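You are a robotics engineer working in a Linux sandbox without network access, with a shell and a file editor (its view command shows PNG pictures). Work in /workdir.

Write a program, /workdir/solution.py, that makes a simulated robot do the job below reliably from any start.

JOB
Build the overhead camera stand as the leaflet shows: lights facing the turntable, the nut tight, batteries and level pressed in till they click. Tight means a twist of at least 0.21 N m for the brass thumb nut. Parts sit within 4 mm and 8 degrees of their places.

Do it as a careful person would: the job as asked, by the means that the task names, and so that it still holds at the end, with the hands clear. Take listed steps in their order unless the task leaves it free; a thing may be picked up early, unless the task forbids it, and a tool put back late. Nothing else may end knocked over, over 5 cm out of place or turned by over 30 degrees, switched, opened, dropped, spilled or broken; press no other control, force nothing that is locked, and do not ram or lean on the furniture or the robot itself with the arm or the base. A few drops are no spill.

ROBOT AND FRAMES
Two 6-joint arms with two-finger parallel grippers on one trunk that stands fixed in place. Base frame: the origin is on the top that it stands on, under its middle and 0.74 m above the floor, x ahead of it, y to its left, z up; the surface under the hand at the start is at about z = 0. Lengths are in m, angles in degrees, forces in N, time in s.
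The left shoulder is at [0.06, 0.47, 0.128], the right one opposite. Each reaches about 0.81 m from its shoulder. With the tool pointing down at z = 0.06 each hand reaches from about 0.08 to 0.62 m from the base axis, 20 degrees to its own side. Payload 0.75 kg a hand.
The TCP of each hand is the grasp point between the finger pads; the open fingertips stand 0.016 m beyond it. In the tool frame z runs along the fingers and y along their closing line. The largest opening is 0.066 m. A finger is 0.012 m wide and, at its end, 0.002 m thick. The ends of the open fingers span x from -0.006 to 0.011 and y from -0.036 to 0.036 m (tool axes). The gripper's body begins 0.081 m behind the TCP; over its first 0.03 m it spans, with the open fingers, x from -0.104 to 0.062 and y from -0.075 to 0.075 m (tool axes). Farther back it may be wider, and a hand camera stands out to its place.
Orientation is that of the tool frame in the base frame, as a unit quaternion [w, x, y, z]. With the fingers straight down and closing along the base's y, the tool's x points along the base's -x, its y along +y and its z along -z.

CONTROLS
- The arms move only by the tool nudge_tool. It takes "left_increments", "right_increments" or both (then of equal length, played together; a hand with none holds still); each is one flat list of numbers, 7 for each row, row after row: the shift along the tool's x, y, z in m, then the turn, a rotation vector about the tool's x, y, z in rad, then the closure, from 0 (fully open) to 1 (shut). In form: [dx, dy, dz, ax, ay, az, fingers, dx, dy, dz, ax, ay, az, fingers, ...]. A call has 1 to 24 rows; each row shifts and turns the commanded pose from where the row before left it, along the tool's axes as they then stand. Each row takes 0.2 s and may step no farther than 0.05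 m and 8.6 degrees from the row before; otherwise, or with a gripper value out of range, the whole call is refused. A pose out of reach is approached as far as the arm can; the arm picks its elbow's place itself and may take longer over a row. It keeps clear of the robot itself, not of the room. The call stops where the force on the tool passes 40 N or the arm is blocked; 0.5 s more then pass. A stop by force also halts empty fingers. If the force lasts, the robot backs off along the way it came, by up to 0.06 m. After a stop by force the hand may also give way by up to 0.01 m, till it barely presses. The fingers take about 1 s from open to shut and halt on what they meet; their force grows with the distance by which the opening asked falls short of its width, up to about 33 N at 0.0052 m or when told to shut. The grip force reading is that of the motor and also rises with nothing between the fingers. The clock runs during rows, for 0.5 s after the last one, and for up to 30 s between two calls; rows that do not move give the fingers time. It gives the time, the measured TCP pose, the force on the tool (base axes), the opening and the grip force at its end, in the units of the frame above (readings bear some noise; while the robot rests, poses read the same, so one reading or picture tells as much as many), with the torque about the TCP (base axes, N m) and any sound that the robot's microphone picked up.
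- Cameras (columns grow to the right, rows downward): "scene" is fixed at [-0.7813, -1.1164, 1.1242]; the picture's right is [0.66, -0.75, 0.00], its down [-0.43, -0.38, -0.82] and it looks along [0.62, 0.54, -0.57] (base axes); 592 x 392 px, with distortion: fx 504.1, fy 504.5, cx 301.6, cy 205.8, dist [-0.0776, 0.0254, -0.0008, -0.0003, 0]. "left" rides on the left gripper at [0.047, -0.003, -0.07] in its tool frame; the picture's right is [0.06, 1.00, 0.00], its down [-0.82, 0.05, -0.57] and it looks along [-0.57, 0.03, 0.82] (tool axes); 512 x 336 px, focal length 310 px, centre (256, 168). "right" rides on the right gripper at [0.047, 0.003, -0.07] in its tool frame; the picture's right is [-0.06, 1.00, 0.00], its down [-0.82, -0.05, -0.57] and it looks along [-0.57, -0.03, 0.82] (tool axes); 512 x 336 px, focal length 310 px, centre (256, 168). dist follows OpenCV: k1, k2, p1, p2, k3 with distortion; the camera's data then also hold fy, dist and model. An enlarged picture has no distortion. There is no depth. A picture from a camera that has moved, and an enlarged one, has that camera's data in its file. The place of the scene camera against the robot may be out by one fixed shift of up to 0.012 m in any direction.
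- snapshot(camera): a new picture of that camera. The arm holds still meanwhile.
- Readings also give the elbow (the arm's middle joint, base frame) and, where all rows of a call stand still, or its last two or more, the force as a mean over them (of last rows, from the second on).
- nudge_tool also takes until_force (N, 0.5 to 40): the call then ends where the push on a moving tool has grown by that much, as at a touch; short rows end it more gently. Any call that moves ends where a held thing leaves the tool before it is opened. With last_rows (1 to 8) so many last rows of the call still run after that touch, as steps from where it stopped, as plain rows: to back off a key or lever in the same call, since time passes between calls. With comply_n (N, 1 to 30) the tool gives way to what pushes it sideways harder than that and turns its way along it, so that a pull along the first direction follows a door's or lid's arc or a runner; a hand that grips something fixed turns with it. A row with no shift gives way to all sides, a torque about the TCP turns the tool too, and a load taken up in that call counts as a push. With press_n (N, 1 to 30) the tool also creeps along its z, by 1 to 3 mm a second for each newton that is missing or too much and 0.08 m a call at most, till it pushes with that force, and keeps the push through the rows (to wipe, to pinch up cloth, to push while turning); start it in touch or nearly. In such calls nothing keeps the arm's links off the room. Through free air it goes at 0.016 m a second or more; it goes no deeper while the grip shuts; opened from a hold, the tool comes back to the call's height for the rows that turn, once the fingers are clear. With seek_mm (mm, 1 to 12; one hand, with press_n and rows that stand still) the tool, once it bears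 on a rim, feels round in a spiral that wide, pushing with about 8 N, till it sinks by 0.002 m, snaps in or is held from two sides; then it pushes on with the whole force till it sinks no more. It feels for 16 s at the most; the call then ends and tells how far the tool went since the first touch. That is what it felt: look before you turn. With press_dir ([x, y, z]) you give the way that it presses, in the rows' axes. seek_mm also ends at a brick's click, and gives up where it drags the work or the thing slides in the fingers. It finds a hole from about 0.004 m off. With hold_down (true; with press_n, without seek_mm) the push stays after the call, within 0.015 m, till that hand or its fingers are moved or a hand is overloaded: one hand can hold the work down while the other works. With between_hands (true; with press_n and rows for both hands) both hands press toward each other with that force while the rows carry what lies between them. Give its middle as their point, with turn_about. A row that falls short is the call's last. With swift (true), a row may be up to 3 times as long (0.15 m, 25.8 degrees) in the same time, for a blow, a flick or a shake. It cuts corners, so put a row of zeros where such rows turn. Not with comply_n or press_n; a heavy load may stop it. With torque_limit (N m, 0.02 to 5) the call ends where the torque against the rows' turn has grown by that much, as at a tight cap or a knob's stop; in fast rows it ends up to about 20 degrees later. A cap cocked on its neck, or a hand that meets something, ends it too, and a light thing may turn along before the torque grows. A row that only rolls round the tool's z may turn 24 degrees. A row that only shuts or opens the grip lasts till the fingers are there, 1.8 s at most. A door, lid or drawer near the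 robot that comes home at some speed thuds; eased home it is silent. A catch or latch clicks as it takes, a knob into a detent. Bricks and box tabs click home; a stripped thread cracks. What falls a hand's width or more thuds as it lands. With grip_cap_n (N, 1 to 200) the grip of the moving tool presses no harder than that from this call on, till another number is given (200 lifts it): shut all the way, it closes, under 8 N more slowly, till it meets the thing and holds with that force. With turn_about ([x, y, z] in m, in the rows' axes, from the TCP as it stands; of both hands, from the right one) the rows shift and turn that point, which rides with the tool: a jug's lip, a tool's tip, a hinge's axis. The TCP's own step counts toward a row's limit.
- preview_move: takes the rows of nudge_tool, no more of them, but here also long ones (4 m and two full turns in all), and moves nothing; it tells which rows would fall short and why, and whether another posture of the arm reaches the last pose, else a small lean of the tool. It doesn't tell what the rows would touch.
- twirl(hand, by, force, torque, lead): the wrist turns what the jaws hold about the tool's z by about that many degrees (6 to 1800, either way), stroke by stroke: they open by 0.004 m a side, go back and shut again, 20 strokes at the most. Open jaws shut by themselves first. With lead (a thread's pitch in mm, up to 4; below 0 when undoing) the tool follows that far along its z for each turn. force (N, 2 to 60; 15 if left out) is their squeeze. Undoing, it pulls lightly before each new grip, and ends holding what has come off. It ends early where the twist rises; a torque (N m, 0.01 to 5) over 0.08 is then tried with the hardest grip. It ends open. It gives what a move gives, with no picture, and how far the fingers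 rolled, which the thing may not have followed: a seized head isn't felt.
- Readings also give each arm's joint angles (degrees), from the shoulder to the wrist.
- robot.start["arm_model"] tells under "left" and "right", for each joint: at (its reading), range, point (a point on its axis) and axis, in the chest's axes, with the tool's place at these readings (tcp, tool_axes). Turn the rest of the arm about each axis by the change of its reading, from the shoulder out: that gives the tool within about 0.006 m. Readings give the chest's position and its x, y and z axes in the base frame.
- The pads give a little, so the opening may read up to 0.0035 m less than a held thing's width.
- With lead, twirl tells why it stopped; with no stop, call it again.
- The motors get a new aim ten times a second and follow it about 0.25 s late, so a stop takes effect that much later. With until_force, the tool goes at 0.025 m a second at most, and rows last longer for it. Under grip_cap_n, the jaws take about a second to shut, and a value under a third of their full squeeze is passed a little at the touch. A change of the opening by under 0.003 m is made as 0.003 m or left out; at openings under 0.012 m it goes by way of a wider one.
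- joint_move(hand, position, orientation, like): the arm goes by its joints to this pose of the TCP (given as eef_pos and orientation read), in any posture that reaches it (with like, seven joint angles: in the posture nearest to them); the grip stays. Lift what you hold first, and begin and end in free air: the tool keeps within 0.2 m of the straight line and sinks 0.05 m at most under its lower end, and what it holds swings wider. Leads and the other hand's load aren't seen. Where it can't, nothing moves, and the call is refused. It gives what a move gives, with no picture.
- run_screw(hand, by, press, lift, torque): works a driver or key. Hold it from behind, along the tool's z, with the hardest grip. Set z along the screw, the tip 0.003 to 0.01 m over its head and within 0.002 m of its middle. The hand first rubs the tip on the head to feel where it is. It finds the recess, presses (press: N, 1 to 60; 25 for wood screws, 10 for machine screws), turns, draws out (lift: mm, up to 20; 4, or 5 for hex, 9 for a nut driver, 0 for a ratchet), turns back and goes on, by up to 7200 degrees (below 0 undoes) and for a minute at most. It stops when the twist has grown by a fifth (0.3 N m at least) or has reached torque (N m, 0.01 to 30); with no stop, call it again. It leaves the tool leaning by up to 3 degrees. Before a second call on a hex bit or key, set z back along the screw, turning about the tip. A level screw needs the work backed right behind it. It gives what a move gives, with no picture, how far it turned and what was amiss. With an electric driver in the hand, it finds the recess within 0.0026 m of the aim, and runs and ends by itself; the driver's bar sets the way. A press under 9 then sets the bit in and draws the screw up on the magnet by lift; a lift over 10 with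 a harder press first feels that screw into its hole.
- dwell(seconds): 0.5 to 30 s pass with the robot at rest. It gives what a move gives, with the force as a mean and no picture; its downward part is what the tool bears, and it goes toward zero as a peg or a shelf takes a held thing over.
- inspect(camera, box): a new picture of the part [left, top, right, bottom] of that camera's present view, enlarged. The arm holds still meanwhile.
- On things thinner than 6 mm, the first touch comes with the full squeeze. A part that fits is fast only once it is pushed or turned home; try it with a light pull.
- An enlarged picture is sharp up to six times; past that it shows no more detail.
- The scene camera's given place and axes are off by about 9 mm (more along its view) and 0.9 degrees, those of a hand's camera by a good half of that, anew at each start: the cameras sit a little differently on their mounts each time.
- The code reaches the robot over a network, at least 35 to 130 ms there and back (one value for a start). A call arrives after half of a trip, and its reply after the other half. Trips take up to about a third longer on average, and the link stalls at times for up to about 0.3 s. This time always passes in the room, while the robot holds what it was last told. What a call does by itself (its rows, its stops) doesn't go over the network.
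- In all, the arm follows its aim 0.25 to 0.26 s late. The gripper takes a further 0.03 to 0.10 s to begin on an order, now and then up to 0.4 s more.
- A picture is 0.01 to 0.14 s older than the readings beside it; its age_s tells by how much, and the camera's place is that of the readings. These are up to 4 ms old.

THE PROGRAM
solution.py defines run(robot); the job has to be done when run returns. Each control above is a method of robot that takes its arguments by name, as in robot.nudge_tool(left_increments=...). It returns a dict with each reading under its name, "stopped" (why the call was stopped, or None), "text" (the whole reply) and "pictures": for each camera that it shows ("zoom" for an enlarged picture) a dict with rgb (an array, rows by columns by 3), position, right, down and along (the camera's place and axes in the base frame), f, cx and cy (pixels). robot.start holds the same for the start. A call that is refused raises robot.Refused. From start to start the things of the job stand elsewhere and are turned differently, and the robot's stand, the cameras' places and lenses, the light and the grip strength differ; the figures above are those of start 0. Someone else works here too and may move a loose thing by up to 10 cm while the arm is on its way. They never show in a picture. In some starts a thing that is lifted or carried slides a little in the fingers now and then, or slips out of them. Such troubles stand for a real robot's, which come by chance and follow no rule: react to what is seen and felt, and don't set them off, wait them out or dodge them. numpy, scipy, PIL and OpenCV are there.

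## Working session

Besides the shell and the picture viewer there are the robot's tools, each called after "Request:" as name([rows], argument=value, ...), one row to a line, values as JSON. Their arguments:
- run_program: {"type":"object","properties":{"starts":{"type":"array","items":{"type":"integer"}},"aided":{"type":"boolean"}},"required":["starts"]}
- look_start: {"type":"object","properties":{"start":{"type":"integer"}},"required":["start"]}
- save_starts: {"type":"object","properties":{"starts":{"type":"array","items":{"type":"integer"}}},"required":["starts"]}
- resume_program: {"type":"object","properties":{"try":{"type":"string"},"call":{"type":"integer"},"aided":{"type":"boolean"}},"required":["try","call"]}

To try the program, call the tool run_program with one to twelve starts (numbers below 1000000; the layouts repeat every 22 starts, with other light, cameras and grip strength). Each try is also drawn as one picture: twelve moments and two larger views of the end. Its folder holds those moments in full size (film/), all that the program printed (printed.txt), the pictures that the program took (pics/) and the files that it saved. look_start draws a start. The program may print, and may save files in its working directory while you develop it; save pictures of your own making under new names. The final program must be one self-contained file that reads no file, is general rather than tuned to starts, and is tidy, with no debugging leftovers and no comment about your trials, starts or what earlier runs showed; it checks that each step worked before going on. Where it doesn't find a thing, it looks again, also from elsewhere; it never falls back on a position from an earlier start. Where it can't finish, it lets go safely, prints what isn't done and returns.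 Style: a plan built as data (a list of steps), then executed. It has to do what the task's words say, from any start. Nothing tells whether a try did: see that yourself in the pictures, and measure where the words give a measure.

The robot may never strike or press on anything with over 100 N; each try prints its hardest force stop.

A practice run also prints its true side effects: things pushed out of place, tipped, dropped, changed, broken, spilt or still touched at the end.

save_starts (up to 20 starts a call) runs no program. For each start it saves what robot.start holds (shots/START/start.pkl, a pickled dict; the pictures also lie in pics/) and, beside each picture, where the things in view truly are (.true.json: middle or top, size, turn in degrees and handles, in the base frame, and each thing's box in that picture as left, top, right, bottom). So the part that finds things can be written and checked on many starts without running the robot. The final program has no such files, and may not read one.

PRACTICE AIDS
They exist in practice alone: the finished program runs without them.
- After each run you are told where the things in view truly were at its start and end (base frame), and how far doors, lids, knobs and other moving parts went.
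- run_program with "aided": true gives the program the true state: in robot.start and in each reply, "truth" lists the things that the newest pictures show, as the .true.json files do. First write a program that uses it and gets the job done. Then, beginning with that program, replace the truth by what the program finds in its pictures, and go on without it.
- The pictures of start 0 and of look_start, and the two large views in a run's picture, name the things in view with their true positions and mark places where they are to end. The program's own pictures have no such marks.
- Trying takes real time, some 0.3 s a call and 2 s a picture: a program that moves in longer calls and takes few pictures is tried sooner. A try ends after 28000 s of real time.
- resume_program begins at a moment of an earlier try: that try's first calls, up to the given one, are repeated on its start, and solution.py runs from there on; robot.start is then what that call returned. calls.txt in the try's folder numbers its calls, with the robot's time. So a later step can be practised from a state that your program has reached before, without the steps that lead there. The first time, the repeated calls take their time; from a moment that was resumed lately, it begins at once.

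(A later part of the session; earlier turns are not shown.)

```bash
cd /workdir && cat src/k_skills.py src/d_parts.py
```

```text
# ---------------------------------------------------------------- taking, passing on and setting down


class Missing(Trouble):
    """A thing isn't where it was thought to be."""

    def __init__(self, thing):
        super().__init__(f"the {thing.name} is not where it was")
        self.thing = thing


def confirm(cell, pictures, things, point):
    """Fits the things, with what they stand on and what is near the point; they have to be there."""
    wanted = {frame for thing in things + cell.near(point, 60) for frame in thing.lineage() if isinstance(frame, Thing)}
    sightings = cell.see(pictures, wanted, [each for thing in things for each in thing.lineage()[::-1]
                                            if each in wanted and not each.built])
    poor = [each for thing in things if belied(thing, sightings, 0.65)
            for each in thing.lineage()[::-1] if each in wanted]
    if poor:
        sightings = cell.see(pictures, wanted, poor)
    for thing in things:
        if belied(thing, sightings, 0.48):
            raise Missing(thing)
    for thing in wanted:
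        if not thing.built:
            thing.expected = thing.pose


def examine(cell, thing):
    """Fits a thing to fresh pictures from two sides; it has to be there."""
    points, pictures = carry(thing.world(), thing.shape.patches[0][::5]), []
    for _ in range(2):
        pictures += filter(None, [cell.observe(cell.free_arms(), points, pictures, 2.6 * thing.shape.reach + 90)])
    confirm(cell, pictures + [cell.shoot(arm) for arm in cell.arms if arm.held is thing], [thing], thing.middle())


def close_view(cell, arm, thing):
    return cell.shoot(arm, thing.middle(), 2.6 * thing.shape.reach + 60)


def close_in(arm, start, end):
    """Brings the open fingers round a thing, in another run if they stop too far off. Gives what they miss by."""
    for tries_left in (2, 1, 0):
        arm.run_in(start, end)
        miss = step_of(inverse(end) @ arm.frame.pose)
        if np.all(np.abs(miss[:3]) < [1.8, 1.5, 2.2]) or not tries_left:
            return miss
        arm.learn(0.7)
        arm.glide(start)


def take(cell, move, thing):
    """Grips a thing and lifts it, or takes it over from the other hand."""
    arm, grip, giver = move.arm, move.grip, cell.holder(thing)

    def short(distance):
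        return thing.world() @ grip @ shift(z=-distance)

    cell.shunned.append(short(0))
    if arm.gap < WIDEST - 3:
        arm.set_jaws(WIDEST)
    cell.travel(arm, arm.kinematics.solve(short(STAND_OFF)))
    confirm(cell, [close_view(cell, arm, thing)], [thing], thing.middle())
    arm.set_jaws(opening(move.width))
    points = carry(inverse(grip), thing.shape.edges.point)
    entry = min(21 - points[np.abs(points[:, 0] - PAD[0]) < 22, 2].min(), 35)
    arm.settle(short(entry + 15), short(entry), PAD, 1.2)
    confirm(cell, [cell.shoot(arm)], [thing], thing.middle())
    miss, lift = close_in(arm, short(entry + 15), short(0)), cell.lift_for(thing)
    if not giver and np.ptp(carry(thing.world(), thing.shape.corners)[:, 2]) < 8:
        arm.glide(shift(z=-3.5) @ arm.goal_pose(), 2)
    arm.set_jaws(0)
    if not max(move.width - 4.5, 0.5) < arm.gap < move.width + 2:
        let_go(arm, opening(move.width))
        if not giver:
            cell.lose(thing)
        raise Trouble(f"the fingers didn't close on the {thing.name}")
    grip, thing.rested = grip @ motion(miss * [1, 0, 1, 0, 1, 0]), thing.world()
    arm.held, arm.held_gap, thing.built = thing, arm.gap, False
    thing.anchor(inverse(grip), spread(IN_HAND, grip @ shift(*PAD)), arm.frame)
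    if giver:
        let_go(giver, giver.gap + 14)
    else:
        arm.glide(shift(z=lift) @ arm.goal_pose(), 6)


def let_go(arm, gap):
    """Opens the fingers and draws them back."""
    arm.held = None
    arm.relax()
    arm.set_jaws(gap)
    arm.glide(arm.goal_pose() @ shift(z=-STAND_OFF))


def set_down(cell, arm, pose):
    """Stands the held thing on the table."""
    thing = arm.held

    def over(height):
        return shift(z=height) @ pose @ inverse(thing.pose)

    cell.travel(arm, arm.kinematics.solve(over(40)))
    confirm(cell, [cell.shoot(arm)], [thing], thing.middle())
    arm.settle(over(30), over(10), PAD, 1.5)
    arm.run_in(over(30), over(-2.5))
    thing.lie_at(shift(*(thing.middle() - carry(pose, thing.shape.middle))[:2]) @ pose)
    let_go(arm, arm.gap + 14)
    confirm(cell, [close_view(cell, arm, thing)], [thing], thing.middle())


def bring(cell, thing, goal, lift):
    """Gets a thing into a hand that can put it at goal. Gives that arm."""
    for _ in range(5):
        if not cell.holder(thing):
            take(cell, Route(cell, thing, goal, lift, False).best(), thing)
        move = Route(cell, thing, goal, lift, True).best()
        if move.to == "seat":
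            thing.turn_over(inverse(move.pose) @ goal)
            return move.arm
        if move.to == "table":
            set_down(cell, move.arm, move.pose)
        else:
            cell.travel(move.arm.peer, PARKED)
            cell.travel(move.arm, move.arm.kinematics.solve(move.pose @ inverse(thing.pose)))
            take(cell, Route(cell, thing, goal, lift, False).best(), thing)
    raise Trouble(f"no grip that takes the {thing.name} to its place")


# ---------------------------------------------------------------- putting a part into its seat


class Fitting:
    """One hand lowers its part into a seat while the other hand's camera watches.

    The seat's mouth lies that much higher; a catch or thread begins at the height catch.
    """

    def __init__(self, cell, arm, seat, mouth, catch):
        self.cell, self.arm, self.thing, self.seat, self.mouth, self.catch = cell, arm, arm.held, seat, mouth, catch
        self.watching, self.inside = False, max(mouth - 6, catch - 3)

    def over(self, height):
        """The hand's pose with the part that high over its seat."""
        return shift(z=height) @ self.seat.world() @ inverse(self.thing.pose)

    def offset(self):
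        return step_of(inverse(self.seat.world()) @ self.thing.world())

    def mating_points(self):
        """Points on the part's lower end and on the rim that it goes into."""
        radius = np.linalg.norm(self.thing.shape.corners[:, :2], axis=1).max() + 8
        own = self.thing.shape.edges.point
        own = own[(own[:, 2] < 25 + max(self.mouth - self.offset()[2], 0)) & (np.linalg.norm(own[:, :2], axis=1) < 60)]
        rim = carry(inverse(self.seat.pose), self.seat.parent.shape.edges.point)
        rim = rim[(np.linalg.norm(rim[:, :2], axis=1) < radius) & (rim[:, 2] > self.mouth - 15)]
        return np.vstack([carry(frame.world(), points[np.linspace(0, len(points) - 1, 24).astype(int)])
                          for frame, points in ((self.thing, own), (self.seat, rim))])

    def look(self):
        """Measures the part against its seat from three sides."""
        cell, observer, points = self.cell, self.arm.peer, self.mating_points()
        field = 1.5 * self.thing.shape.reach + 140
        pictures = [cell.shoot(observer, points.mean(0), field)] if self.watching else []
        hands = [self.over(0), self.over(0) @ shift(z=-STAND_OFF), self.over(self.mouth + 30)] if self.arm.held else []
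        course = list(map(self.arm.joints_for, hands))
        for _ in range(2 - len(pictures)):
            pictures += filter(None, [cell.observe([observer], points, pictures, field, course=course)])
        self.watching = bool(pictures)
        confirm(cell, pictures + [cell.shoot(self.arm)], [self.thing, self.seat.parent], points.mean(0))

    def line_up(self):
        """Rehearses the way down, ending just over the mouth, until it leads to the mouth's middle."""
        start, tip = self.mouth + 22, self.thing.pose[:3, 3]
        self.arm.settle(self.over(start), self.over(self.mouth + 8), tip, 1.5)
        for _ in range(3):
            before = self.offset()
            self.look()
            sure = np.linalg.norm((self.offset() - before)[:3]) < 3
            self.arm.settle(self.over(start), self.over(self.mouth + (4 if sure else 6)), tip, 0.6, 5)
            if sure:
                return

    def wiggle(self, height):
        """Circles a little with a light push, so that the part finds its way in."""
        around = turn("z", np.arange(0, 721, 45))[:, :3, 0] * (3.5 * np.sin(np.linspace(0, np.pi, 17)) ** 0.7)[:, None]
        self.arm.move(self.arm.joints_for(shift(*around.T) @ self.over(height)))

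    def enter(self):
        """Gets the part's lower end into the mouth."""
        inside, clicks = self.inside, self.arm.clicks
        self.cell.travel(self.arm, self.arm.kinematics.solve(self.over(self.mouth + 30)))
        for _ in range(5):
            self.line_up()
            self.arm.run_in(self.over(self.mouth + 22), self.over(inside))
            if self.offset()[2] > self.mouth - 3:
                self.wiggle(inside)
            self.look()
            offset = self.offset()
            sunk = offset[2] < self.mouth - min(2.5, self.mouth / 4) and np.linalg.norm(offset[:2]) < 2
            if sunk or self.arm.clicks > clicks:
                return
            self.arm.glide(shift(z=self.mouth + 22 - inside) @ self.arm.goal_pose())
        raise Trouble(f"the {self.thing.name} doesn't go in")

    def lower(self):
        """Goes on down to the seat or the catch, unless the part sticks before."""
        height, catch = self.inside, self.catch
        while height > catch - 2:
            height = max(height - 8, catch - 2)
            self.arm.glide(self.over(height), 4)
            if self.offset()[2] > max(height, catch) + 3.5:
                self.wiggle(height)
            if self.offset()[2] > max(height, catch) + 6:
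                return

    def release(self):
        """Lets go and looks where the part has come to lie."""
        high, low = max(self.offset()[2], self.catch), max(min(self.offset()[2], self.catch), 0)
        doubt = spread((0.8, 0.8, 1.5 + (high - low) / 2, 3, 3, 2))
        self.thing.anchor(self.seat.pose @ shift(z=(high + low) / 2), doubt, self.seat.parent)
        let_go(self.arm, self.arm.gap + 12)
        self.look()


def push_home(cell, thing, height):
    """Presses on the middle of a thing's top with an edge of the shut fingers; it stands that high over its place."""
    top, choices = thing.world() @ shift(z=thing.shape.high[2]), []
    for arm, (sense, edge) in product(cell.arms, TIP_EDGES.items()):
        hands = top @ all_round(DOWN @ turn("y", sense * np.array([10, 20, 32])) @ shift(*-edge), 30)
        room = cell.room(arm, arm.kinematics.solve(hands), 0, cell.obstacles(arm, [thing], alone=True), enough=10)
        costs = reach_cost(arm, hands, LIFT) + cell.aversion(hands) + np.where(room > 3, -room / 10, np.inf)
        choices += [(cost, arm, edge, hand) for cost, hand in zip(costs, hands)]
    cost, arm, edge, hand = min(choices, key=lambda choice: choice[0])
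    if np.isinf(cost):
        raise Trouble(f"no hand can press the {thing.name}")
    hold = inverse(thing.world()) @ hand
    cell.shunned.append(hand)

    def over(height):
        return shift(z=height) @ thing.world() @ hold

    cell.travel(arm, arm.kinematics.solve(over(LIFT)))
    confirm(cell, [close_view(cell, arm, thing)], [thing], thing.middle())
    arm.set_jaws(0)
    arm.settle(over(22), over(5), edge, 0.8)
    arm.run_in(over(22), over(-1.5))
    arm.press(edge)
    sunk = np.clip((carry(over(0), edge) - carry(arm.frame.pose, edge))[2] + 3, 0, height)
    thing.anchor(thing.pose @ shift(z=-sunk), spread((0.8, 0.8, 1 + height / 3, 1.5, 1.5, 2)), thing.parent)
    arm.glide(shift(z=LIFT) @ arm.goal_pose())
    examine(cell, thing)
# ---------------------------------------------------------------- the robot's links

PAD, TIP = np.array([[3.6, 0.0, 11.0], [3.6, 0.0, 15.6]])
TIP_EDGES = {-1: TIP + [4.8, 0, 0], 1: TIP - [4.8, 0, 0]}  # the lower edge of the fingers' end, for each sense of tilt
WIDEST = 66.0
FINGER_CUTS = [(-20, 20, 6, 24, -81), (-29, 29, 6, 24, -54), (-17.8, 17.9, 4.4, 21.2, -30),
               (-7.6, 12.1, 1.6, 9.3, -2), (-1.2, 8.5, -0.1, 1.9, 15.6)]


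def finger(side):
    cuts = [(x0, x1, side * y0, side * y1, z) for x0, x1, y0, y1, z in FINGER_CUTS]
    return Shape(*map(taper, cuts, cuts[1:]))


FINGERS = {side: finger(side) for side in (-1, 1)}
HAND = Shape(box(44, 150, (-105, -78)), box(56, 56, (-165, -105)), box(84, 48, (-140, -86), at=(-66, 0)),
             box(42, 30, (-105, -68), at=(42, 0)), box(60, 80, (-225, -165)), spacing=8)
LOWER_ARM = Shape(box(40, 40, (40, 170)), box(60, 80, (170, 325)), box(70, 90, (-40, 40)), spacing=8)
TOP_ARM = Shape(box(30, 30, (70, 270)), box(50, 80, (-40, 70)), box(100, 90, (270, 330), at=(35, 0)), spacing=8)
FOOT = Shape(cylinder(120, (0, 75)), cylinder(205, (0, 14)), box(110, 110, (0, 70), at=(-140, 0)), spacing=8)
FOOT_BERTH = Shape(cylinder(212, (0, 84)), cylinder(115, (0, 158)), spacing=8)  # the robot keeps its hand out of these
TOP_ARM_BERTH = Shape(box(84, 94, (0, 330)), spacing=8)
MAST = Shape(cylinder(105, (0, 105)), taper((-20, 30, -22, 22, 90), (-180, -130, -22, 22, 560)),
             box(130, 130, (540, 760), at=(-120, 0)), spacing=8)
FINGER_CLOUDS = {side: list(map(skin, shape.solids, (14, 11, 7, 4), (5, 3, 1, 0))) for side, shape in FINGERS.items()}
HAND_CLOUDS = [skin(solid, 16, 7) for solid in HAND.solids]
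LOWER_ARM_CLOUDS = [skin(solid, 24, 12) for solid in LOWER_ARM.solids]
TOP_ARM_CLOUDS = [skin(solid, 24, 12) for solid in TOP_ARM.solids[::2]]


def hand_clouds(hands, gap):
    """(cloud, poses) of the hand's body and fingers for tool poses."""
    return [(cloud, hands) for cloud in HAND_CLOUDS] + [
        (cloud, hands @ shift(y=side * gap / 2)) for side in FINGERS for cloud in FINGER_CLOUDS[side]]


def opening(width):
    return np.minimum(width + 13, WIDEST)


# ---------------------------------------------------------------- the parts, each upright as it is built in

# A paint is a mean and a spread of brightness, warmth and greenness, as logarithms relative to the table's colour.
BEIGE = (-0.02, 0.0, 0.004), (0.24, 0.02, 0.012)
SLATE = (-0.38, -0.22, -0.033), (0.22, 0.022, 0.012)
BLACK = (-1.25, -0.15, -0.033), (0.3, 0.055, 0.02)
WHITE = (-0.05, -0.095, -0.017), (0.35, 0.025, 0.012)
STEEL = (-0.35, -0.1, -0.012), (0.4, 0.08, 0.018)
WOOD = (-0.48, 0.38, 0.02), (0.22, 0.08, 0.022)
SKY = (-0.45, -0.48, 0.0), (0.33, 0.08, 0.02)
ORANGE = (-0.65, 0.86, -0.06), (0.35, 0.18, 0.04)
TEAL = (-0.5, -0.68, 0.24), (0.3, 0.14, 0.055)
BLUE = (-0.65, -0.8, -0.06), (0.3, 0.15, 0.025)
BRASS = (-0.4, 0.82, 0.27), (0.5, 0.24, 0.06)
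SCREEN = (-0.6, -0.39, -0.03), (0.25, 0.055, 0.015)
BRASS_GLARE = (0.35, 0.35, 0.2), (0.2, 0.18, 0.06)
LIME = (-0.2, 0.46, 0.45), (0.28, 0.15, 0.11)
LIME_GLARE = (0.2, 0.06, 0.15), (0.15, 0.1, 0.06)

ACROSS = {"x": turn("z", 90), "y": np.eye(4), "z": turn("x", 90)}


def grips(across, width, pads, cost=0.0, tilts=range(-180, 180, 15), short=0.0):
    """(tool pose, width, cost) for jaws that close along an axis at each of the pad points, or short of them."""
    return [(shift(*pad) @ ACROSS[across] @ DOWN @ turn("y", tilt) @ turn("z", flip) @ shift(*-PAD - short * UP),
             width, cost + 0.4 * rank) for rank, pad in enumerate(pads) for tilt in tilts for flip in (0, 180)]


class Kind:
    """A kind of thing. It looks the same after each of its twins; it may be set down in each of its rests."""

    def __init__(self, name, paints, shape, folds=1, holds=(), rests=(np.eye(4),), either_end=False):
        self.name, self.paints, self.shape, self.tumbles = name, paints, shape, bool(holds)
        self.twins = turn("z", np.arange(folds) * 360 / folds)
        if either_end:
            self.twins = np.concatenate([self.twins, self.twins @ shift(z=shape.high[2]) @ turn("y", 180)])
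        self.rests = [self.resting(rest) for rest in rests]
        points = shape.edges.point
        self.cloud = Cloud(points[np.unique(np.round(points / 8), axis=0, return_index=True)[1]], 3)
        if holds:
            poses, widths, costs = map(np.array, zip(*holds))
            hands = hand_clouds(poses, opening(widths))
            room = room_between(hands, [(shape, np.eye(4))], np.full(len(holds), 6.0))
            self.grips, self.widths = poses[room > 1], widths[room > 1]
            self.grip_costs = (costs + (6 - room) / 15)[room > 1]

    def resting(self, rotation):
        """The pose in which it stands on the table's origin, so turned."""
        x, y, _ = carry(rotation, self.shape.middle)
        return shift(-x, -y, -carry(rotation, self.shape.edges.point)[:, 2].min()) @ rotation


def sheet_of(name, paint, wide, high):
    pads = [(x * (wide / 2 - 9), 0, high - drop) for drop, across in ((8, (0, 1, -1)), (30, (1, -1))) for x in across]
    by_edges = [grip for slant in range(-30, 31, 15) for grip in grips(
        "x", wide, [(0, 0, share * high) for share in (0.5, 0.65, 0.35)], 3, [90 + slant], 4 + 0.09 * abs(slant))]
    return Kind(name, [paint], Shape(box(wide, 4, (0, high), fillet=0.4)), 2,
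                grips("y", 4, pads, tilts=range(-120, 121, 15)) + by_edges, rests=(), either_end=True)


LYING = turn("x", 90)
PIN, PLATE_TOP = (0, -27.5), 11
BASE = Kind("stand base", [SLATE, BLACK], Shape(
    box(299.4, 204.4, (3, 11), fillet=0.3), cylinder(10, (11, 17), at=PIN),
    *socket(20.65, 20.65, 2.95, (11, 61), 1.5, at=(0, 77.5)),
    *(solid for side in (-1, 1) for solid in socket(12.75, 12.75, 2.85, (11, 36), 1.5, at=(side * 125, -27.5))
      + socket(61.9, 5.1, 2.95, (11, 25), 1.5, at=(side * 72, 52.5), yaw=-side * 35)),
    spacing=1.5, marks=[mark(cylinder(6, (17, 19), at=PIN))]), rests=())
TURNTABLE = Kind("turntable", [WHITE], Shape(
    cylinder(110, (10, 28), holes=[cylinder(103.6, (13, 40))], fillet=0.3), cylinder(30, (0, 10)), spacing=1.5),
    24, grips("y", 3.2, [(0, 53.4, 20)], tilts=range(-30, 31, 15)) + grips("y", 30, [(0, 0, 2.5)], 1, (150, 165, 180)))
WHITE_CARD = sheet_of("white bounce card", WHITE, 60, 85)
BLACK_CARD = sheet_of("black bounce card", BLACK, 60, 85)
DIFFUSER = sheet_of("daylight diffuser", SKY, 48, 64)
POST = Kind("light post", [STEEL], Shape(box(12, 12, (0, 80), fillet=0.7)), 4,
            grips("y", 12, [(0, 0, z) for z in (62, 42, 22, 8)], short=2.5), rests=[LYING], either_end=True)
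LIGHT = Kind("panel light", [ORANGE], Shape(
    box(56, 26, (0, 50), fillet=0.6), *socket(31.3, 15.05, 2.9, (0, 12, 36), 1.5, at=(0, -23.5)),
    box(56.4, 8.4, (0, 5.2), at=(0, 17.2)),
    *(solid for side in (-1, 1) for solid in (box(2.4, 3.8, (5.2, 40), at=(side * 27, 16.9)),
                                              box(7.9, 2.6, (5.2, 40), at=(side * 24.25, 20.1))))),
    1, grips("x", 56, [(0, -1, 28)]) + grips("z", 50, [(0, 0, 25)], 1) + grips("y", 26, [(0, 0, 45)], 3.5))
BATTERY = Kind("light battery", [TEAL], Shape(box(30, 14, (0, 56), fillet=1)), 2,
               grips("x", 30, [(0, 0, 43), (0, 0, 28)], short=2.5) + grips("y", 14, [(0, 0, 43)], 2)
               + grips("z", 56, [(0, 0, 28)], 3, short=2.5),
               rests=[np.eye(4), LYING], either_end=True)
COLUMN = Kind("camera column", [STEEL], Shape(
    box(20, 20, (0, 161.5), fillet=0.8), box(14.2, 14.2, (161.5, 172.6), fillet=0.5),
    cylinder(7.8, (172.6, 187), fillet=0.8)), 4, grips("y", 20, [(0, 0, z) for z in (142, 110, 80)]), rests=[LYING])
BRACKET = Kind("camera arm", [BLUE], Shape(
    box(30, 96, (0, 12), at=(0, 32), holes=[box(14.75, 14.75, (-1, 30))]),
    cylinder(25, (12, 17), at=(0, 50), holes=[cylinder(18.95, (0, 30), at=(0, 50))]),
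    *(box(64, 50, z, at=(0, 105), holes=[cylinder(bore, (-1, 30), at=(0, 105))])
      for z, bore in (((0, 10.5), 31.6), ((10.5, 12), 35.2))),
    *socket(57.6, 39.5, 2.85, (12, 18), 1.5, at=(0, 105))), 1,
    grips("x", 30, [(0, 64, 6), (0, 32, 6)], short=2) + grips("z", 12, [(0, 24, 6), (0, 71, 6)], 3))
NUT_FLATS = 27
NUT = Kind("brass thumb nut", [BRASS, BRASS_GLARE], Shape(
    prism(14 * turn("z", np.arange(15, 360, 30))[:, :2, 0], (5, 16), holes=[cylinder(8.5, (-1, 20))]),
    cylinder(18, (0, 5), holes=[cylinder(8.5, (-1, 20))]), spacing=0.7), 12,
    grips("y", NUT_FLATS, [(0, 0, 10.5)]) + grips("y", NUT_FLATS, [(0, 0, 8)], 1, range(-180, 180, 30)),
    rests=[np.eye(4), LYING])
CAMERA = Kind("small camera", [BLACK, SCREEN], Shape(
    box(56, 38, (22, 50), fillet=2), cylinder(28.7, (0, 22)),
    marks=[mark(cylinder(12.6, (49, 50))), mark(box(44.9, 29.3, (49, 50)))]), 2,
    grips("y", 38, [(0, 0, 38)]) + grips("x", 56, [(0, 0, 38)], 0.6) + grips("z", 50, [(0, 0, 25)], 3),
    rests=[np.eye(4), LYING, turn("y", 90)])
LEVEL = Kind("bubble level", [LIME, LIME_GLARE], Shape(
    cylinder(18, (0, 16), fillet=1), spacing=0.7, marks=[mark(cylinder(ring, (15, 16))) for ring in (8.15, 4.04)]),
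    12, grips("y", 18, [(0, 0, 13.5)]) + grips("y", 18, [(0, 0, 8)], 1, range(-180, 180, 30)), rests=[np.eye(4), LYING])
BLOCK = Kind("post block", [WOOD], Shape(box(160, 60, (0, 30), holes=[
    box(hole, hole, (6, 40), at=(x, 0)) for x, hole in ((-55, 16.8), (0, 24.9), (55, 16.8))]), spacing=1.5), 2)
RACK = Kind("card rack", [WOOD], Shape(box(80, 170, (0, 26), holes=[
    box(wide, 8, (6, 40), at=(0, y)) for y, wide in ((-66, 52.5), (-22, 52.5), (22, 63.8), (66, 63.8))]), spacing=1.5))
LEAFLET = Kind("leaflet", [WHITE], Shape(taper((-210, 210, 0, 3, 0), (-210, 210, 135, 138, 265)),
                                         box(420, 180, (0, 2), at=(0, 93)), spacing=4))
```

```bash
cd /workdir && cat src/f_arm.py src/g_cell.py
```

```text
# ---------------------------------------------------------------- one arm with its hand and camera

HAND_DOUBT = spread((2, 2, 2, 0.4, 0.4, 0.4))
PARKED = np.array([6.0, -30, 100, 0, 80, 0])
FRICTION = np.array([0.13, 0.5, 0.55, 0.2, 0.15, 0.5])
TOUCH, FIRM_PUSH = 26.0, 33.0
STIFFNESS = np.array([2500, 4700, 4200, 1200, 1500, 500])  # N mm for each degree


class Trouble(Exception):
    """Something went wrong that another try may mend."""


class Failure(Exception):
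    """The job can't be finished."""


class Arm:
    """Knows where its hand truly is: the motors' angles plus fixed offsets, corrected locally by pictures.

    The joints trail their orders. So each order leads the goal by the friction, in degrees, and by a learnt bias.
    Each time that the robot keeps the hand off itself, the hand shies from it by some more millimetres.
    """

    def __init__(self, robot, hand):
        self.robot, self.hand, self.peer, self.held = robot, hand, None, None
        self.kinematics = Kinematics(robot.start, hand)
        self.aim = pose_from_reading(robot.start, hand)
        self.mount = inverse(self.aim) @ told_camera(robot.start["pictures"][hand])
        self.whole, self.table_tone = Picture(robot.start["pictures"][hand], self, None), np.zeros(3)
        self.offsets, self.bias, self.play, self.strain = np.zeros((4, 6))
        self.motors = self.goal = self.kinematics.solve(self.aim)
        self.frame, self.friction, self.closure, self.clicks = Frame(self.aim), FRICTION, 0.0, 0
        self.held_gap, self.adrift, self.trail, self.shyness = 0.0, True, [PARKED], 0
        self.note(robot.start)

    def note(self, reply):
        drift = self.drift()
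        self.motors = self.kinematics.solve(pose_from_reading(reply, self.hand))
        self.gap = reply[self.hand + "_finger_gap"] * 1000
        self.force, self.torque = np.array(reply[self.hand + "_wrist_force"]), np.array(reply[self.hand + "_torque"])
        self.frame.anchor(drift @ self.kinematics.forward(self.joints()), HAND_DOUBT)

    def moved(self, reply):
        """Takes in the reply to a move. Earlier pictures keep the frame that the hand had then."""
        self.frame = copy(self.frame)
        if self.held:
            self.held.parent = self.frame
        self.clicks += any(sound in reply["text"].partition("heard:")[2] for sound in ("snap", "click"))
        self.shyness += 5 * ("would meet the robot" in reply["text"])
        self.note(reply)
        self.peer.note(reply)

    def joints(self):
        return self.motors + self.offsets

    def drift(self):
        return self.frame.pose @ inverse(self.kinematics.forward(self.joints()))

    def joints_for(self, pose):
        return self.kinematics.solve(inverse(self.drift()) @ pose)

    def goal_pose(self):
        return self.drift() @ self.kinematics.forward(self.goal)

    def leeway(self, joints):
        return np.minimum(self.kinematics.leeway(joints), self.kinematics.leeway(joints - self.offsets))

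    def bodies(self, joints=None):
        """(shape, frame) for each link, as they stand or in another posture."""
        chain = self.kinematics.chain(self.joints() if joints is None else joints)
        hand = self.frame if joints is None else Frame(chain[-1])
        return [(FINGERS[side], Frame(shift(y=side * self.gap / 2), parent=hand)) for side in FINGERS] + [
            (HAND, hand), (LOWER_ARM, Frame(chain[2])), (TOP_ARM, Frame(chain[1]))]

    def space(self, postures):
        """(shape, pose) for each link in each of the postures."""
        return [(shape, frame.world()) for joints in postures for shape, frame in self.bodies(joints)]

    def clouds(self, joints, gap, load=None):
        """(cloud, poses) for postures: of the hand with a held load, and of the links."""
        chain = self.kinematics.chain(joints)
        return (hand_clouds(chain[-1], gap) + ([(load.kind.cloud, chain[-1] @ load.pose)] if load else []),
                [(cloud, chain[2]) for cloud in LOWER_ARM_CLOUDS] + [(cloud, chain[1]) for cloud in TOP_ARM_CLOUDS])

    def order(self, joints):
        self.play, self.goal = np.clip(self.play + (joints - self.goal) / 0.2, -1, 1), joints
        return joints - self.offsets + self.bias + self.play * self.friction + self.strain

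    def reset_aim(self, joints):
        """Goes a short way in free air by an absolute order, so that the commanded pose is known."""
        order = self.order(joints)
        pose = self.kinematics.forward(order)
        self.moved(self.robot.joint_move(hand=self.hand, position=(pose[:3, 3] / 1000).tolist(),
                                         orientation=np.roll(Rotation.from_matrix(pose[:3, :3]).as_quat(), 1).tolist(),
                                         like=np.insert(order, 2, 0).tolist()))
        self.aim, self.adrift = pose, False

    def send(self, poses, **options):
        """Commands these poses, one to a row. Tells why it was stopped, if it was."""
        for first in range(0, len(poses), 24):
            aims = np.concatenate([[self.aim], poses[first:first + 24]])
            steps = step_of(inverse(aims[:-1]) @ aims[1:]) * np.repeat([0.001, DEG], 3)
            rows = np.c_[steps.round(7), np.full(len(steps), self.closure)]
            reply = self.robot.nudge_tool(**{self.hand + "_increments": rows.ravel().tolist()}, **options)
            self.aim = aims[-1]
            self.moved(reply)
            stopped = reply["stopped"] or ("out of reach" if "out of reach" in reply["text"] else None)
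            if stopped:
                self.aim, self.goal, self.adrift = pose_from_reading(reply, self.hand), self.joints(), True
                return stopped
            if any(arm.held and arm.gap < arm.held_gap / 2 for arm in (self, self.peer)):
                return "the held thing slipped"
        return None

    def follow(self, path, stride=45.0, **options):
        """Moves through joint angles, in rows that the robot takes."""
        orders, poses = [self.kinematics.solve(self.aim), *map(self.order, path)], []
        for here, there in zip(orders, orders[1:]):
            rows = 1
            while True:
                stretch = self.kinematics.forward(np.linspace(here, there, rows + 1))
                distance, angle = gap_between(stretch[:-1], stretch[1:])
                if distance.max() < stride and angle.max() < 8.3 and np.abs(there - here).max() < 12 * rows:
                    break
                rows += 1
            poses += list(stretch[1:])
        return self.send(poses, **options)

    def move(self, path, stride=45.0, **options):
        stopped = self.follow(path, stride, **options)
        if stopped:
            raise Trouble(f"the {self.hand} arm was stopped ({stopped})")

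    def learn(self, gain):
        """Corrects the bias by what the last move through free air missed."""
        self.bias = np.clip(self.bias + gain * np.clip(self.goal - self.joints(), -2.5, 2.5), -6, 6)

    def line(self, start, end, stride):
        """Joint angles along a straight line, with both its ends."""
        step = step_of(inverse(start) @ end)
        rows = int(max(np.linalg.norm(step[:3]) / stride, np.linalg.norm(step[3:]) / 4)) + 1
        path = self.joints_for(start @ motion(np.linspace(0, 1, rows + 1)[:, None] * step))
        if self.leeway(path).min() < min(-3, self.leeway(self.goal) - 1) or np.abs(path - self.goal).max() > 90:
            raise Trouble(f"the {self.hand} arm can't reach there")
        return path

    def glide(self, pose, stride=8.0):
        path = self.line(self.goal_pose(), pose, stride)
        self.move([0.8 * path[0] + 0.2 * path[1], *path[1:]])

    def run_in(self, start, end, slack=0.7):
        """Runs along a line. Each joint first takes up its slack, which makes the run much the same each time.

        Tells by how much more each joint trailed than its friction accounts for.
        """
        path = self.line(start, end, 5.0)
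        back = np.where(path[0] < path[-1], -slack, slack)
        self.move([path[0] + back])
        play, miss = self.play, self.goal - self.joints()
        self.move([path[0] + back / 2, *path], until_force=TOUCH)
        return (self.play - play) / 4 * (self.goal - self.joints() - miss)

    def settle(self, start, end, tip, tolerance, tries=4):
        """Repeats a run through free air until the hand's point tip ends where it should, sideways above all."""
        way = unit((end - start)[:3, 3])
        for gain in (0.9, 0.7, 0.5, 0.5, 0.5, 0.5)[:tries]:
            friction = np.clip(self.friction + 0.5 * self.run_in(start, end), 0.6 * FRICTION, 2.4 * FRICTION)
            self.friction, self.bias = friction, self.bias - self.play * (friction - self.friction)
            miss = carry(self.frame.pose, tip) - carry(end, tip)
            close = np.linalg.norm(miss - 0.6 * (miss @ way) * way) < tolerance
            self.learn(0.5 if close else gain)
            if close:
                return

    def lean_on(self, tip, force):
        """From now on, orders lead the goal by as much as makes the hand's point tip push with that force."""
        chain = self.kinematics.chain(self.goal)
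        levers = [np.cross(frame[:3, axis], carry(chain[-1], tip) - frame[:3, 3])
                  for frame, axis in zip(chain, (2, 1, 1, 2, 1, 2))]
        self.strain = self.kinematics.sense * (np.array(levers) @ force) / STIFFNESS

    def press(self, tip):
        """Pushes the hand's point tip straight down, harder and harder, till something clicks.

        It circles a little, so that the part doesn't jam. The joints' friction takes a share of the push, so the
        last step goes up to the robot's own limit.
        """
        start, clicks, aside, force = self.frame.pose, self.clicks, np.zeros(3), 6
        while force < 75:
            last = self.clicks > clicks or self.force[2] > FIRM_PUSH
            force += 14 if last and self.clicks == clicks else 4
            self.lean_on(tip, aside - force * UP)
            circle = 3 * turn("z", np.arange(0, 361, 45))[:, :3, 0] if force > 20 and not last else np.zeros((0, 3))
            stopped = self.follow(self.joints_for(shift(*np.vstack([circle, np.zeros((3, 3))]).T) @ start))
            gone = carry(self.frame.pose, tip) - carry(start, tip)
            aside[:2] = np.clip(aside[:2] - 0.5 * gone[:2], -6, 6)
            if last or stopped or np.linalg.norm(gone[:2]) > 12:
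                break
        self.strain = np.zeros(6)
        self.follow([self.joints_for(shift(z=gone[2] + 3) @ start)] * 2)

    def relax(self):
        """Orders the joints to where they are, so that the hand doesn't spring aside when it lets go."""
        self.goal, self.play, self.strain = self.joints(), np.zeros(6), np.zeros(6)
        self.move([self.goal])

    def set_jaws(self, gap):
        self.closure = float(np.clip(1 - gap / WIDEST, 0, 1))
        self.send([self.aim])
# ---------------------------------------------------------------- the work place: what stands where, ways and views

MARGIN, ELBOW_ROOM = 22.0, 100.0
STAND_OFF, LIFT, FAR = 50.0, 45.0, 2000.0
NOWHERE = shift(z=-FAR)
JOINT_WEIGHTS = np.array([1, 1, 1, 0.7, 0.7, 0.5])
LOOSE = (2.5, 2.5, 0.3, 0.3, 0.3, 2.0)
SEATED = (0.7, 0.7, 0.6, 2.5, 2.5, 2.0)
IN_HAND = (2.5, 0.4, 2.5, 1.0, 4.0, 1.0)


class Thing(Frame):
    """Something on the table, in a hand or on another thing; built tells that it is in its final place.

    As long as it is known which end was up, that end stays up.
    """

    def __init__(self, kind, pose, doubt=None, parent=None):
        super().__init__(pose, doubt, parent)
        self.kind, self.shape, self.name, self.built = kind, kind.shape, kind.name, False
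        self.twins, self.rested = kind.twins[lean(kind.twins) < 90], NOWHERE

    def middle(self):
        return carry(self.world(), self.shape.middle)

    def rested_near(self, point):
        return np.linalg.norm((carry(self.rested, self.shape.middle) - point) * [1, 1, 0.2]) < 60

    def turn_over(self, twin):
        """Describes the same thing by one of its twin poses."""
        back = adjoint(inverse(twin))
        self.anchor(self.pose @ twin, back @ self.doubt @ back.T, self.parent)

    def lie_at(self, pose, doubt=LOOSE):
        """Puts it on the table, doubted along the table's axes."""
        self.anchor(pose, spread(doubt, inverse(pose) @ shift(*carry(pose, self.shape.middle))))


class Cell:
    def __init__(self, robot):
        self.robot = robot
        self.arms = [Arm(robot, "left"), Arm(robot, "right")]
        self.arms[0].peer, self.arms[1].peer = self.arms[::-1]
        self.things, self.base, self.shunned, self.suspects, self.lost = [], None, [], [], {}
        self.feet = {arm: (FOOT, shift(*arm.kinematics.shoulder[:2])) for arm in self.arms}
        self.set_table(-2000, 2000, -2000, 2000)

    def set_table(self, *edges):
        """Gives the table's edges, back, front, right and left. Beyond the last three there may be walls."""
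        self.table = x0, x1, y0, y1 = edges
        front, right, left = x1 + 30, min(y0 - 35, -590), max(y1 + 35, 590)
        blocks = [(x0, x1, y0, y1, -100, 0), (front, front + 100, right, left, -100, 1200),
                  (-600, front, right - 100, right, -100, 1200), (-600, front, left, left + 100, -100, 1200)]
        shapes = [Shape(taper((*sides, low), (*sides, high)), spacing=500) for *sides, low, high in blocks]
        self.fixtures = [(shape, np.eye(4)) for shape in shapes + [MAST]]

    def family(self, thing):
        """A thing and all that it carries."""
        return [thing] + [each for each in self.things if thing in each.lineage()[1:]]

    def lose(self, thing):
        """Notes that a thing has to be searched for; so have the parts on it, if it may have fallen over."""
        poses = {each: each.world() for each in (self.family(thing) if thing.kind.tumbles else [thing])}
        for each, pose in poses.items():
            self.lost.setdefault(each, carry(pose, each.shape.middle))
            each.built, each.rested = each is self.base, each.rested if self.holder(each) else pose
            each.lie_at(NOWHERE)

    def free_arms(self):
        return [arm for arm in self.arms if not arm.held]

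    def lift_for(self, thing):
        """How far a thing has to be raised to come clear of what it sits in."""
        lifts, family = np.arange(LIFT, 100, 15), self.family(thing)
        others = [(each.shape, each.world()) for each in self.things if each not in family]
        room = room_between([(thing.kind.cloud, shift(z=lifts) @ thing.world())], others, np.full(len(lifts), 6.0))
        return lifts[np.argmax(room)]

    def aversion(self, hands):
        """A cost for hand poses that have been tried in vain."""
        return sum((np.abs(hands - pose) @ [1, 1, 1, 0.02] < 0.45).all(-1) for pose in self.shunned) ** 2

    def forget_setbacks(self):
        self.shunned = []
        for arm in self.arms:
            arm.shyness = 0

    def holder(self, thing):
        return next((arm for arm in self.arms if arm.held is thing), None)

    def obstacles(self, arm, without=(), alone=False):
        """(shape, pose) for all that an arm has to keep clear of; alone leaves out the other arm."""
        found = self.fixtures + [self.feet[arm.peer]]
        found += [(thing.shape, thing.world()) for thing in self.things if thing not in (arm.held, *without)]
        return found + ([] if alone else arm.peer.space([None]))

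    def ghosts(self):
        """(shape, pose) for the lost things as they last rested, for they may well be there still."""
        return [(each.shape, thing.rested @ inverse(thing.world()) @ each.world())
                for thing in self.lost for each in self.family(thing)]

    def room(self, arm, joints, gap, obstacles, load=None, enough=MARGIN):
        """The clearance in each of the postures, from the obstacles and from the arm itself; load is a held thing."""
        hand, links = arm.clouds(joints, gap, load)
        room = room_between(hand + links, obstacles, np.full(len(joints), float(enough)))
        own = [self.feet[arm], (FOOT_BERTH, self.feet[arm][1]), (TOP_ARM_BERTH, links[-1][1])]
        return room_between(hand, own, room + arm.shyness) - arm.shyness

    def way(self, arm, goal, slope=1.0):
        """The corners of a free way through joint space, or None. Near its ends it gains room by slope a degree."""
        ends, rng = np.array([arm.joints(), goal]), np.random.default_rng(0)
        obstacles = self.obstacles(arm) + self.ghosts()
        poses = arm.kinematics.forward(ends)
        nodes = [ends, arm.trail, np.c_[ends[:, :1], np.tile(PARKED[1:5], (2, 1)), ends[:, 5:]]]
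        nodes += [arm.kinematics.solve(shift(z=up) @ poses @ shift(z=-back))
                  for up, back in ((30, 0), (0, 40), (70, 0), (40, 60), (130, 0), (100, 100), (200, 40))]
        nodes = np.concatenate(nodes)
        mixed = np.einsum("nk,nkj->nj", rng.dirichlet([1, 1, 1], 90), nodes[rng.integers(len(nodes), size=(90, 3))])
        nodes = np.concatenate([nodes, mixed + rng.normal(0, 12, mixed.shape) - [0, 8, 0, 0, 0, 0]])
        room = self.room(arm, nodes, arm.gap, obstacles, arm.held)
        nodes = nodes[(np.arange(len(nodes)) < 2) | (arm.leeway(nodes) > 0) & (room > min(room[:2].min(), 12))]
        length = np.linalg.norm((nodes[:, None] - nodes) * JOINT_WEIGHTS, axis=-1) + 8
        free = set()
        for _ in range(500):
            total, before = dijkstra(length, indices=0, return_predecessors=True)
            if not np.isfinite(total[1]):
                return None
            route = [1]
            while route[0]:
                route.insert(0, before[route[0]])
            for a, b in zip(route, route[1:]):
                if (a, b) not in free:
                    line = np.linspace(nodes[a], nodes[b], int(length[a, b] / 2))
                    from_ends = np.linalg.norm((line[:, None] - ends) * JOINT_WEIGHTS, axis=-1)
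                    need = np.minimum(room[:2] + slope * from_ends, MARGIN).min(1) - 2
                    if np.any(self.room(arm, line, arm.gap, obstacles, arm.held) < need):
                        length[a, b] = length[b, a] = np.inf
                        break
                    free.add((a, b))
            else:
                return nodes[route[1:]]
        return None

    def travel(self, arm, goal):
        """Takes an arm to a posture, first sending the other one home if it is in the way."""
        other = arm.peer
        clouds = sum(arm.clouds(goal[None], WIDEST, arm.held), [])
        crowded = room_between(clouds, other.space([None]), np.array([ELBOW_ROOM]))[0] < ELBOW_ROOM
        way = None if crowded and not other.held else self.way(arm, goal)
        if way is None and not other.held and np.abs(other.joints() - PARKED).max() > 5:
            home = self.way(other, PARKED)
            if home is None:
                self.travel_alone(arm, PARKED)
            self.travel_alone(other, PARKED, home)
        self.travel_alone(arm, goal, way)

    def travel_alone(self, arm, goal, way=None):
        for slope in (1.0, 0.25):
            way = self.way(arm, goal, slope) if way is None else way
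        if way is None:
            raise Trouble(f"no free way for the {arm.hand} arm")
        arm.frame.pose, arm.trail = arm.kinematics.forward(arm.joints()), [*arm.trail[-4:], arm.joints(), *way[:-1]]
        arm.move(way)
        if arm.adrift:
            arm.reset_aim(goal)
        arm.learn(0.4)

    def shoot(self, arm, target=None, field=None):
        """A picture from a hand; with a target, enlarged to show about field across."""
        eye = Frame(arm.mount, parent=arm.frame)
        bodies = arm.bodies()[:2] + arm.peer.bodies()
        whole, size = arm.whole, arm.whole.size
        if target is not None:
            ahead = carry(inverse(eye.world()), target)
            half = size / 2 * np.clip(field * whole.f / max(ahead[2], 1) / size[0], 1 / 6, 1)
            if half[0] < 0.4 * size[0]:
                middle = np.clip(whole.project(ahead), half, size - half)
                window = np.round(np.r_[middle - half, middle + half]).astype(int).tolist()
                return Picture(self.robot.inspect(camera=arm.hand, box=window)["pictures"]["zoom"], arm, eye, bodies)
        return Picture(self.robot.snapshot(camera=arm.hand)["pictures"][arm.hand], arm, eye, bodies)

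    def sightings(self, pictures, wanted):
        """All that the pictures may show; the wanted things, and fingers that hold one of them, are fitted."""
        hands = [thing.parent for thing in wanted if self.holder(thing)]
        found = [Sighting(picture, shape, frame, frame.parent in hands)
                 for picture in pictures for shape, frame in picture.bodies]
        found += [Sighting(picture, shape, Frame(pose), False)
                  for picture in pictures for shape, pose in self.fixtures[1:]]
        return found + [Sighting(picture, thing.shape, thing, thing in wanted)
                        for picture in pictures for thing in self.things]

    def see(self, pictures, wanted, unsure=()):
        """Fits things and hands to pictures; held and unsure things are searched for within their doubt."""
        sightings = self.sightings(pictures, wanted)
        held = [thing for thing in wanted if self.holder(thing)]
        steady = [thing for thing in wanted if thing not in held]
        eyes = [(picture.eye.parent, [s for s in sightings if s.picture is picture]) for picture in pictures]
        by_steady = [(picture.eye.parent, self.sightings([picture], steady)) for picture in pictures]
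        in_hand = [(thing, some) for hand, some in eyes for thing in held if thing.parent is hand]
        things = [(thing, sightings) for thing in dict.fromkeys([*unsure, *held])]
        fit(sightings, [[], in_hand + eyes + things, by_steady + things if held else things + eyes])
        return sightings

    def near(self, point, distance):
        return [thing for thing in self.things
                if thing.shape.box_distance(carry(inverse(thing.world()), point)) < distance]

    def viewpoints(self, arm, points, before=(), course=(), heights=(25, 40, 55), distances=(190, 260, 350)):
        """(worth, arm, posture) for the best views of the points, from elsewhere than the pictures before.

        They leave the other arm room for the postures of its course.
        """
        target = points.mean(0)
        around, height, distance = grid(np.arange(0, 360, 15), heights, distances).T
        eyes = shift(*target) @ turn("z", around) @ turn("y", -90 - height) @ shift(z=-distance)
        aslant = np.ones(len(eyes))
        for picture in before:
            aslant *= np.linalg.norm(np.cross(eyes[:, :3, 2], unit(target - picture.eye.world()[:3, 3])), axis=1)
        cameras = eyes[:, None] @ turn("z", np.arange(0, 360, 30)) @ turn("x", -14)
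        joints = arm.kinematics.solve(cameras @ inverse(arm.mount))
        effort = np.linalg.norm((joints - arm.joints()) * JOINT_WEIGHTS, axis=-1)
        effort[arm.leeway(joints) < 6] = np.inf
        eye, roll = np.repeat(np.arange(len(eyes)), 3), np.argsort(effort, 1)[:, :3].ravel()
        eye, roll = (index[np.isfinite(effort[eye, roll])] for index in (eye, roll))
        obstacles = self.obstacles(arm)
        shunned = obstacles + self.ghosts() + arm.peer.space(course)
        roomy = self.room(arm, joints[eye, roll], WIDEST, shunned, enough=30) > 29
        eye, roll = eye[roomy], roll[roomy]
        if not len(eye):
            return []
        rays = eyes[eye, None, :3, 3] - points
        starts = points + 2.5 * unit(rays)
        hidden = np.zeros(len(eye) * len(points), bool)
        for shape, pose in obstacles[1:]:
            back = inverse(pose)
            hidden |= shape.blocks(carry(back, starts.reshape(-1, 3)), rays.reshape(-1, 3) @ back[:3, :3].T)
        shown = 1 - hidden.reshape(len(eye), -1).mean(1)
        worth = shown / max(shown.max(), 0.01) * aslant[eye] - effort[eye, roll] / 900 - distance[eye] / 2500
        picks = np.argsort(-worth)[[0, 1, 3, 6, 10, 20][:len(eye) // 4]]
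        return [(worth[k], arm, joints[eye[k], roll[k]]) for k in picks]

    def observe(self, arms, points, before=(), field=200, **limits):
        """A picture of the points from a fresh viewpoint, or None if the arms can get to none."""
        choices = [choice for arm in arms for choice in self.viewpoints(arm, points, before, **limits)]
        for _, arm, joints in sorted(choices, key=lambda choice: -choice[0]):
            if arm.gap < WIDEST - 3:
                arm.set_jaws(WIDEST)
            way = self.way(arm, joints)
            if way is not None:
                self.travel_alone(arm, joints, way)
                return self.shoot(arm, points.mean(0), field)
        return None
```

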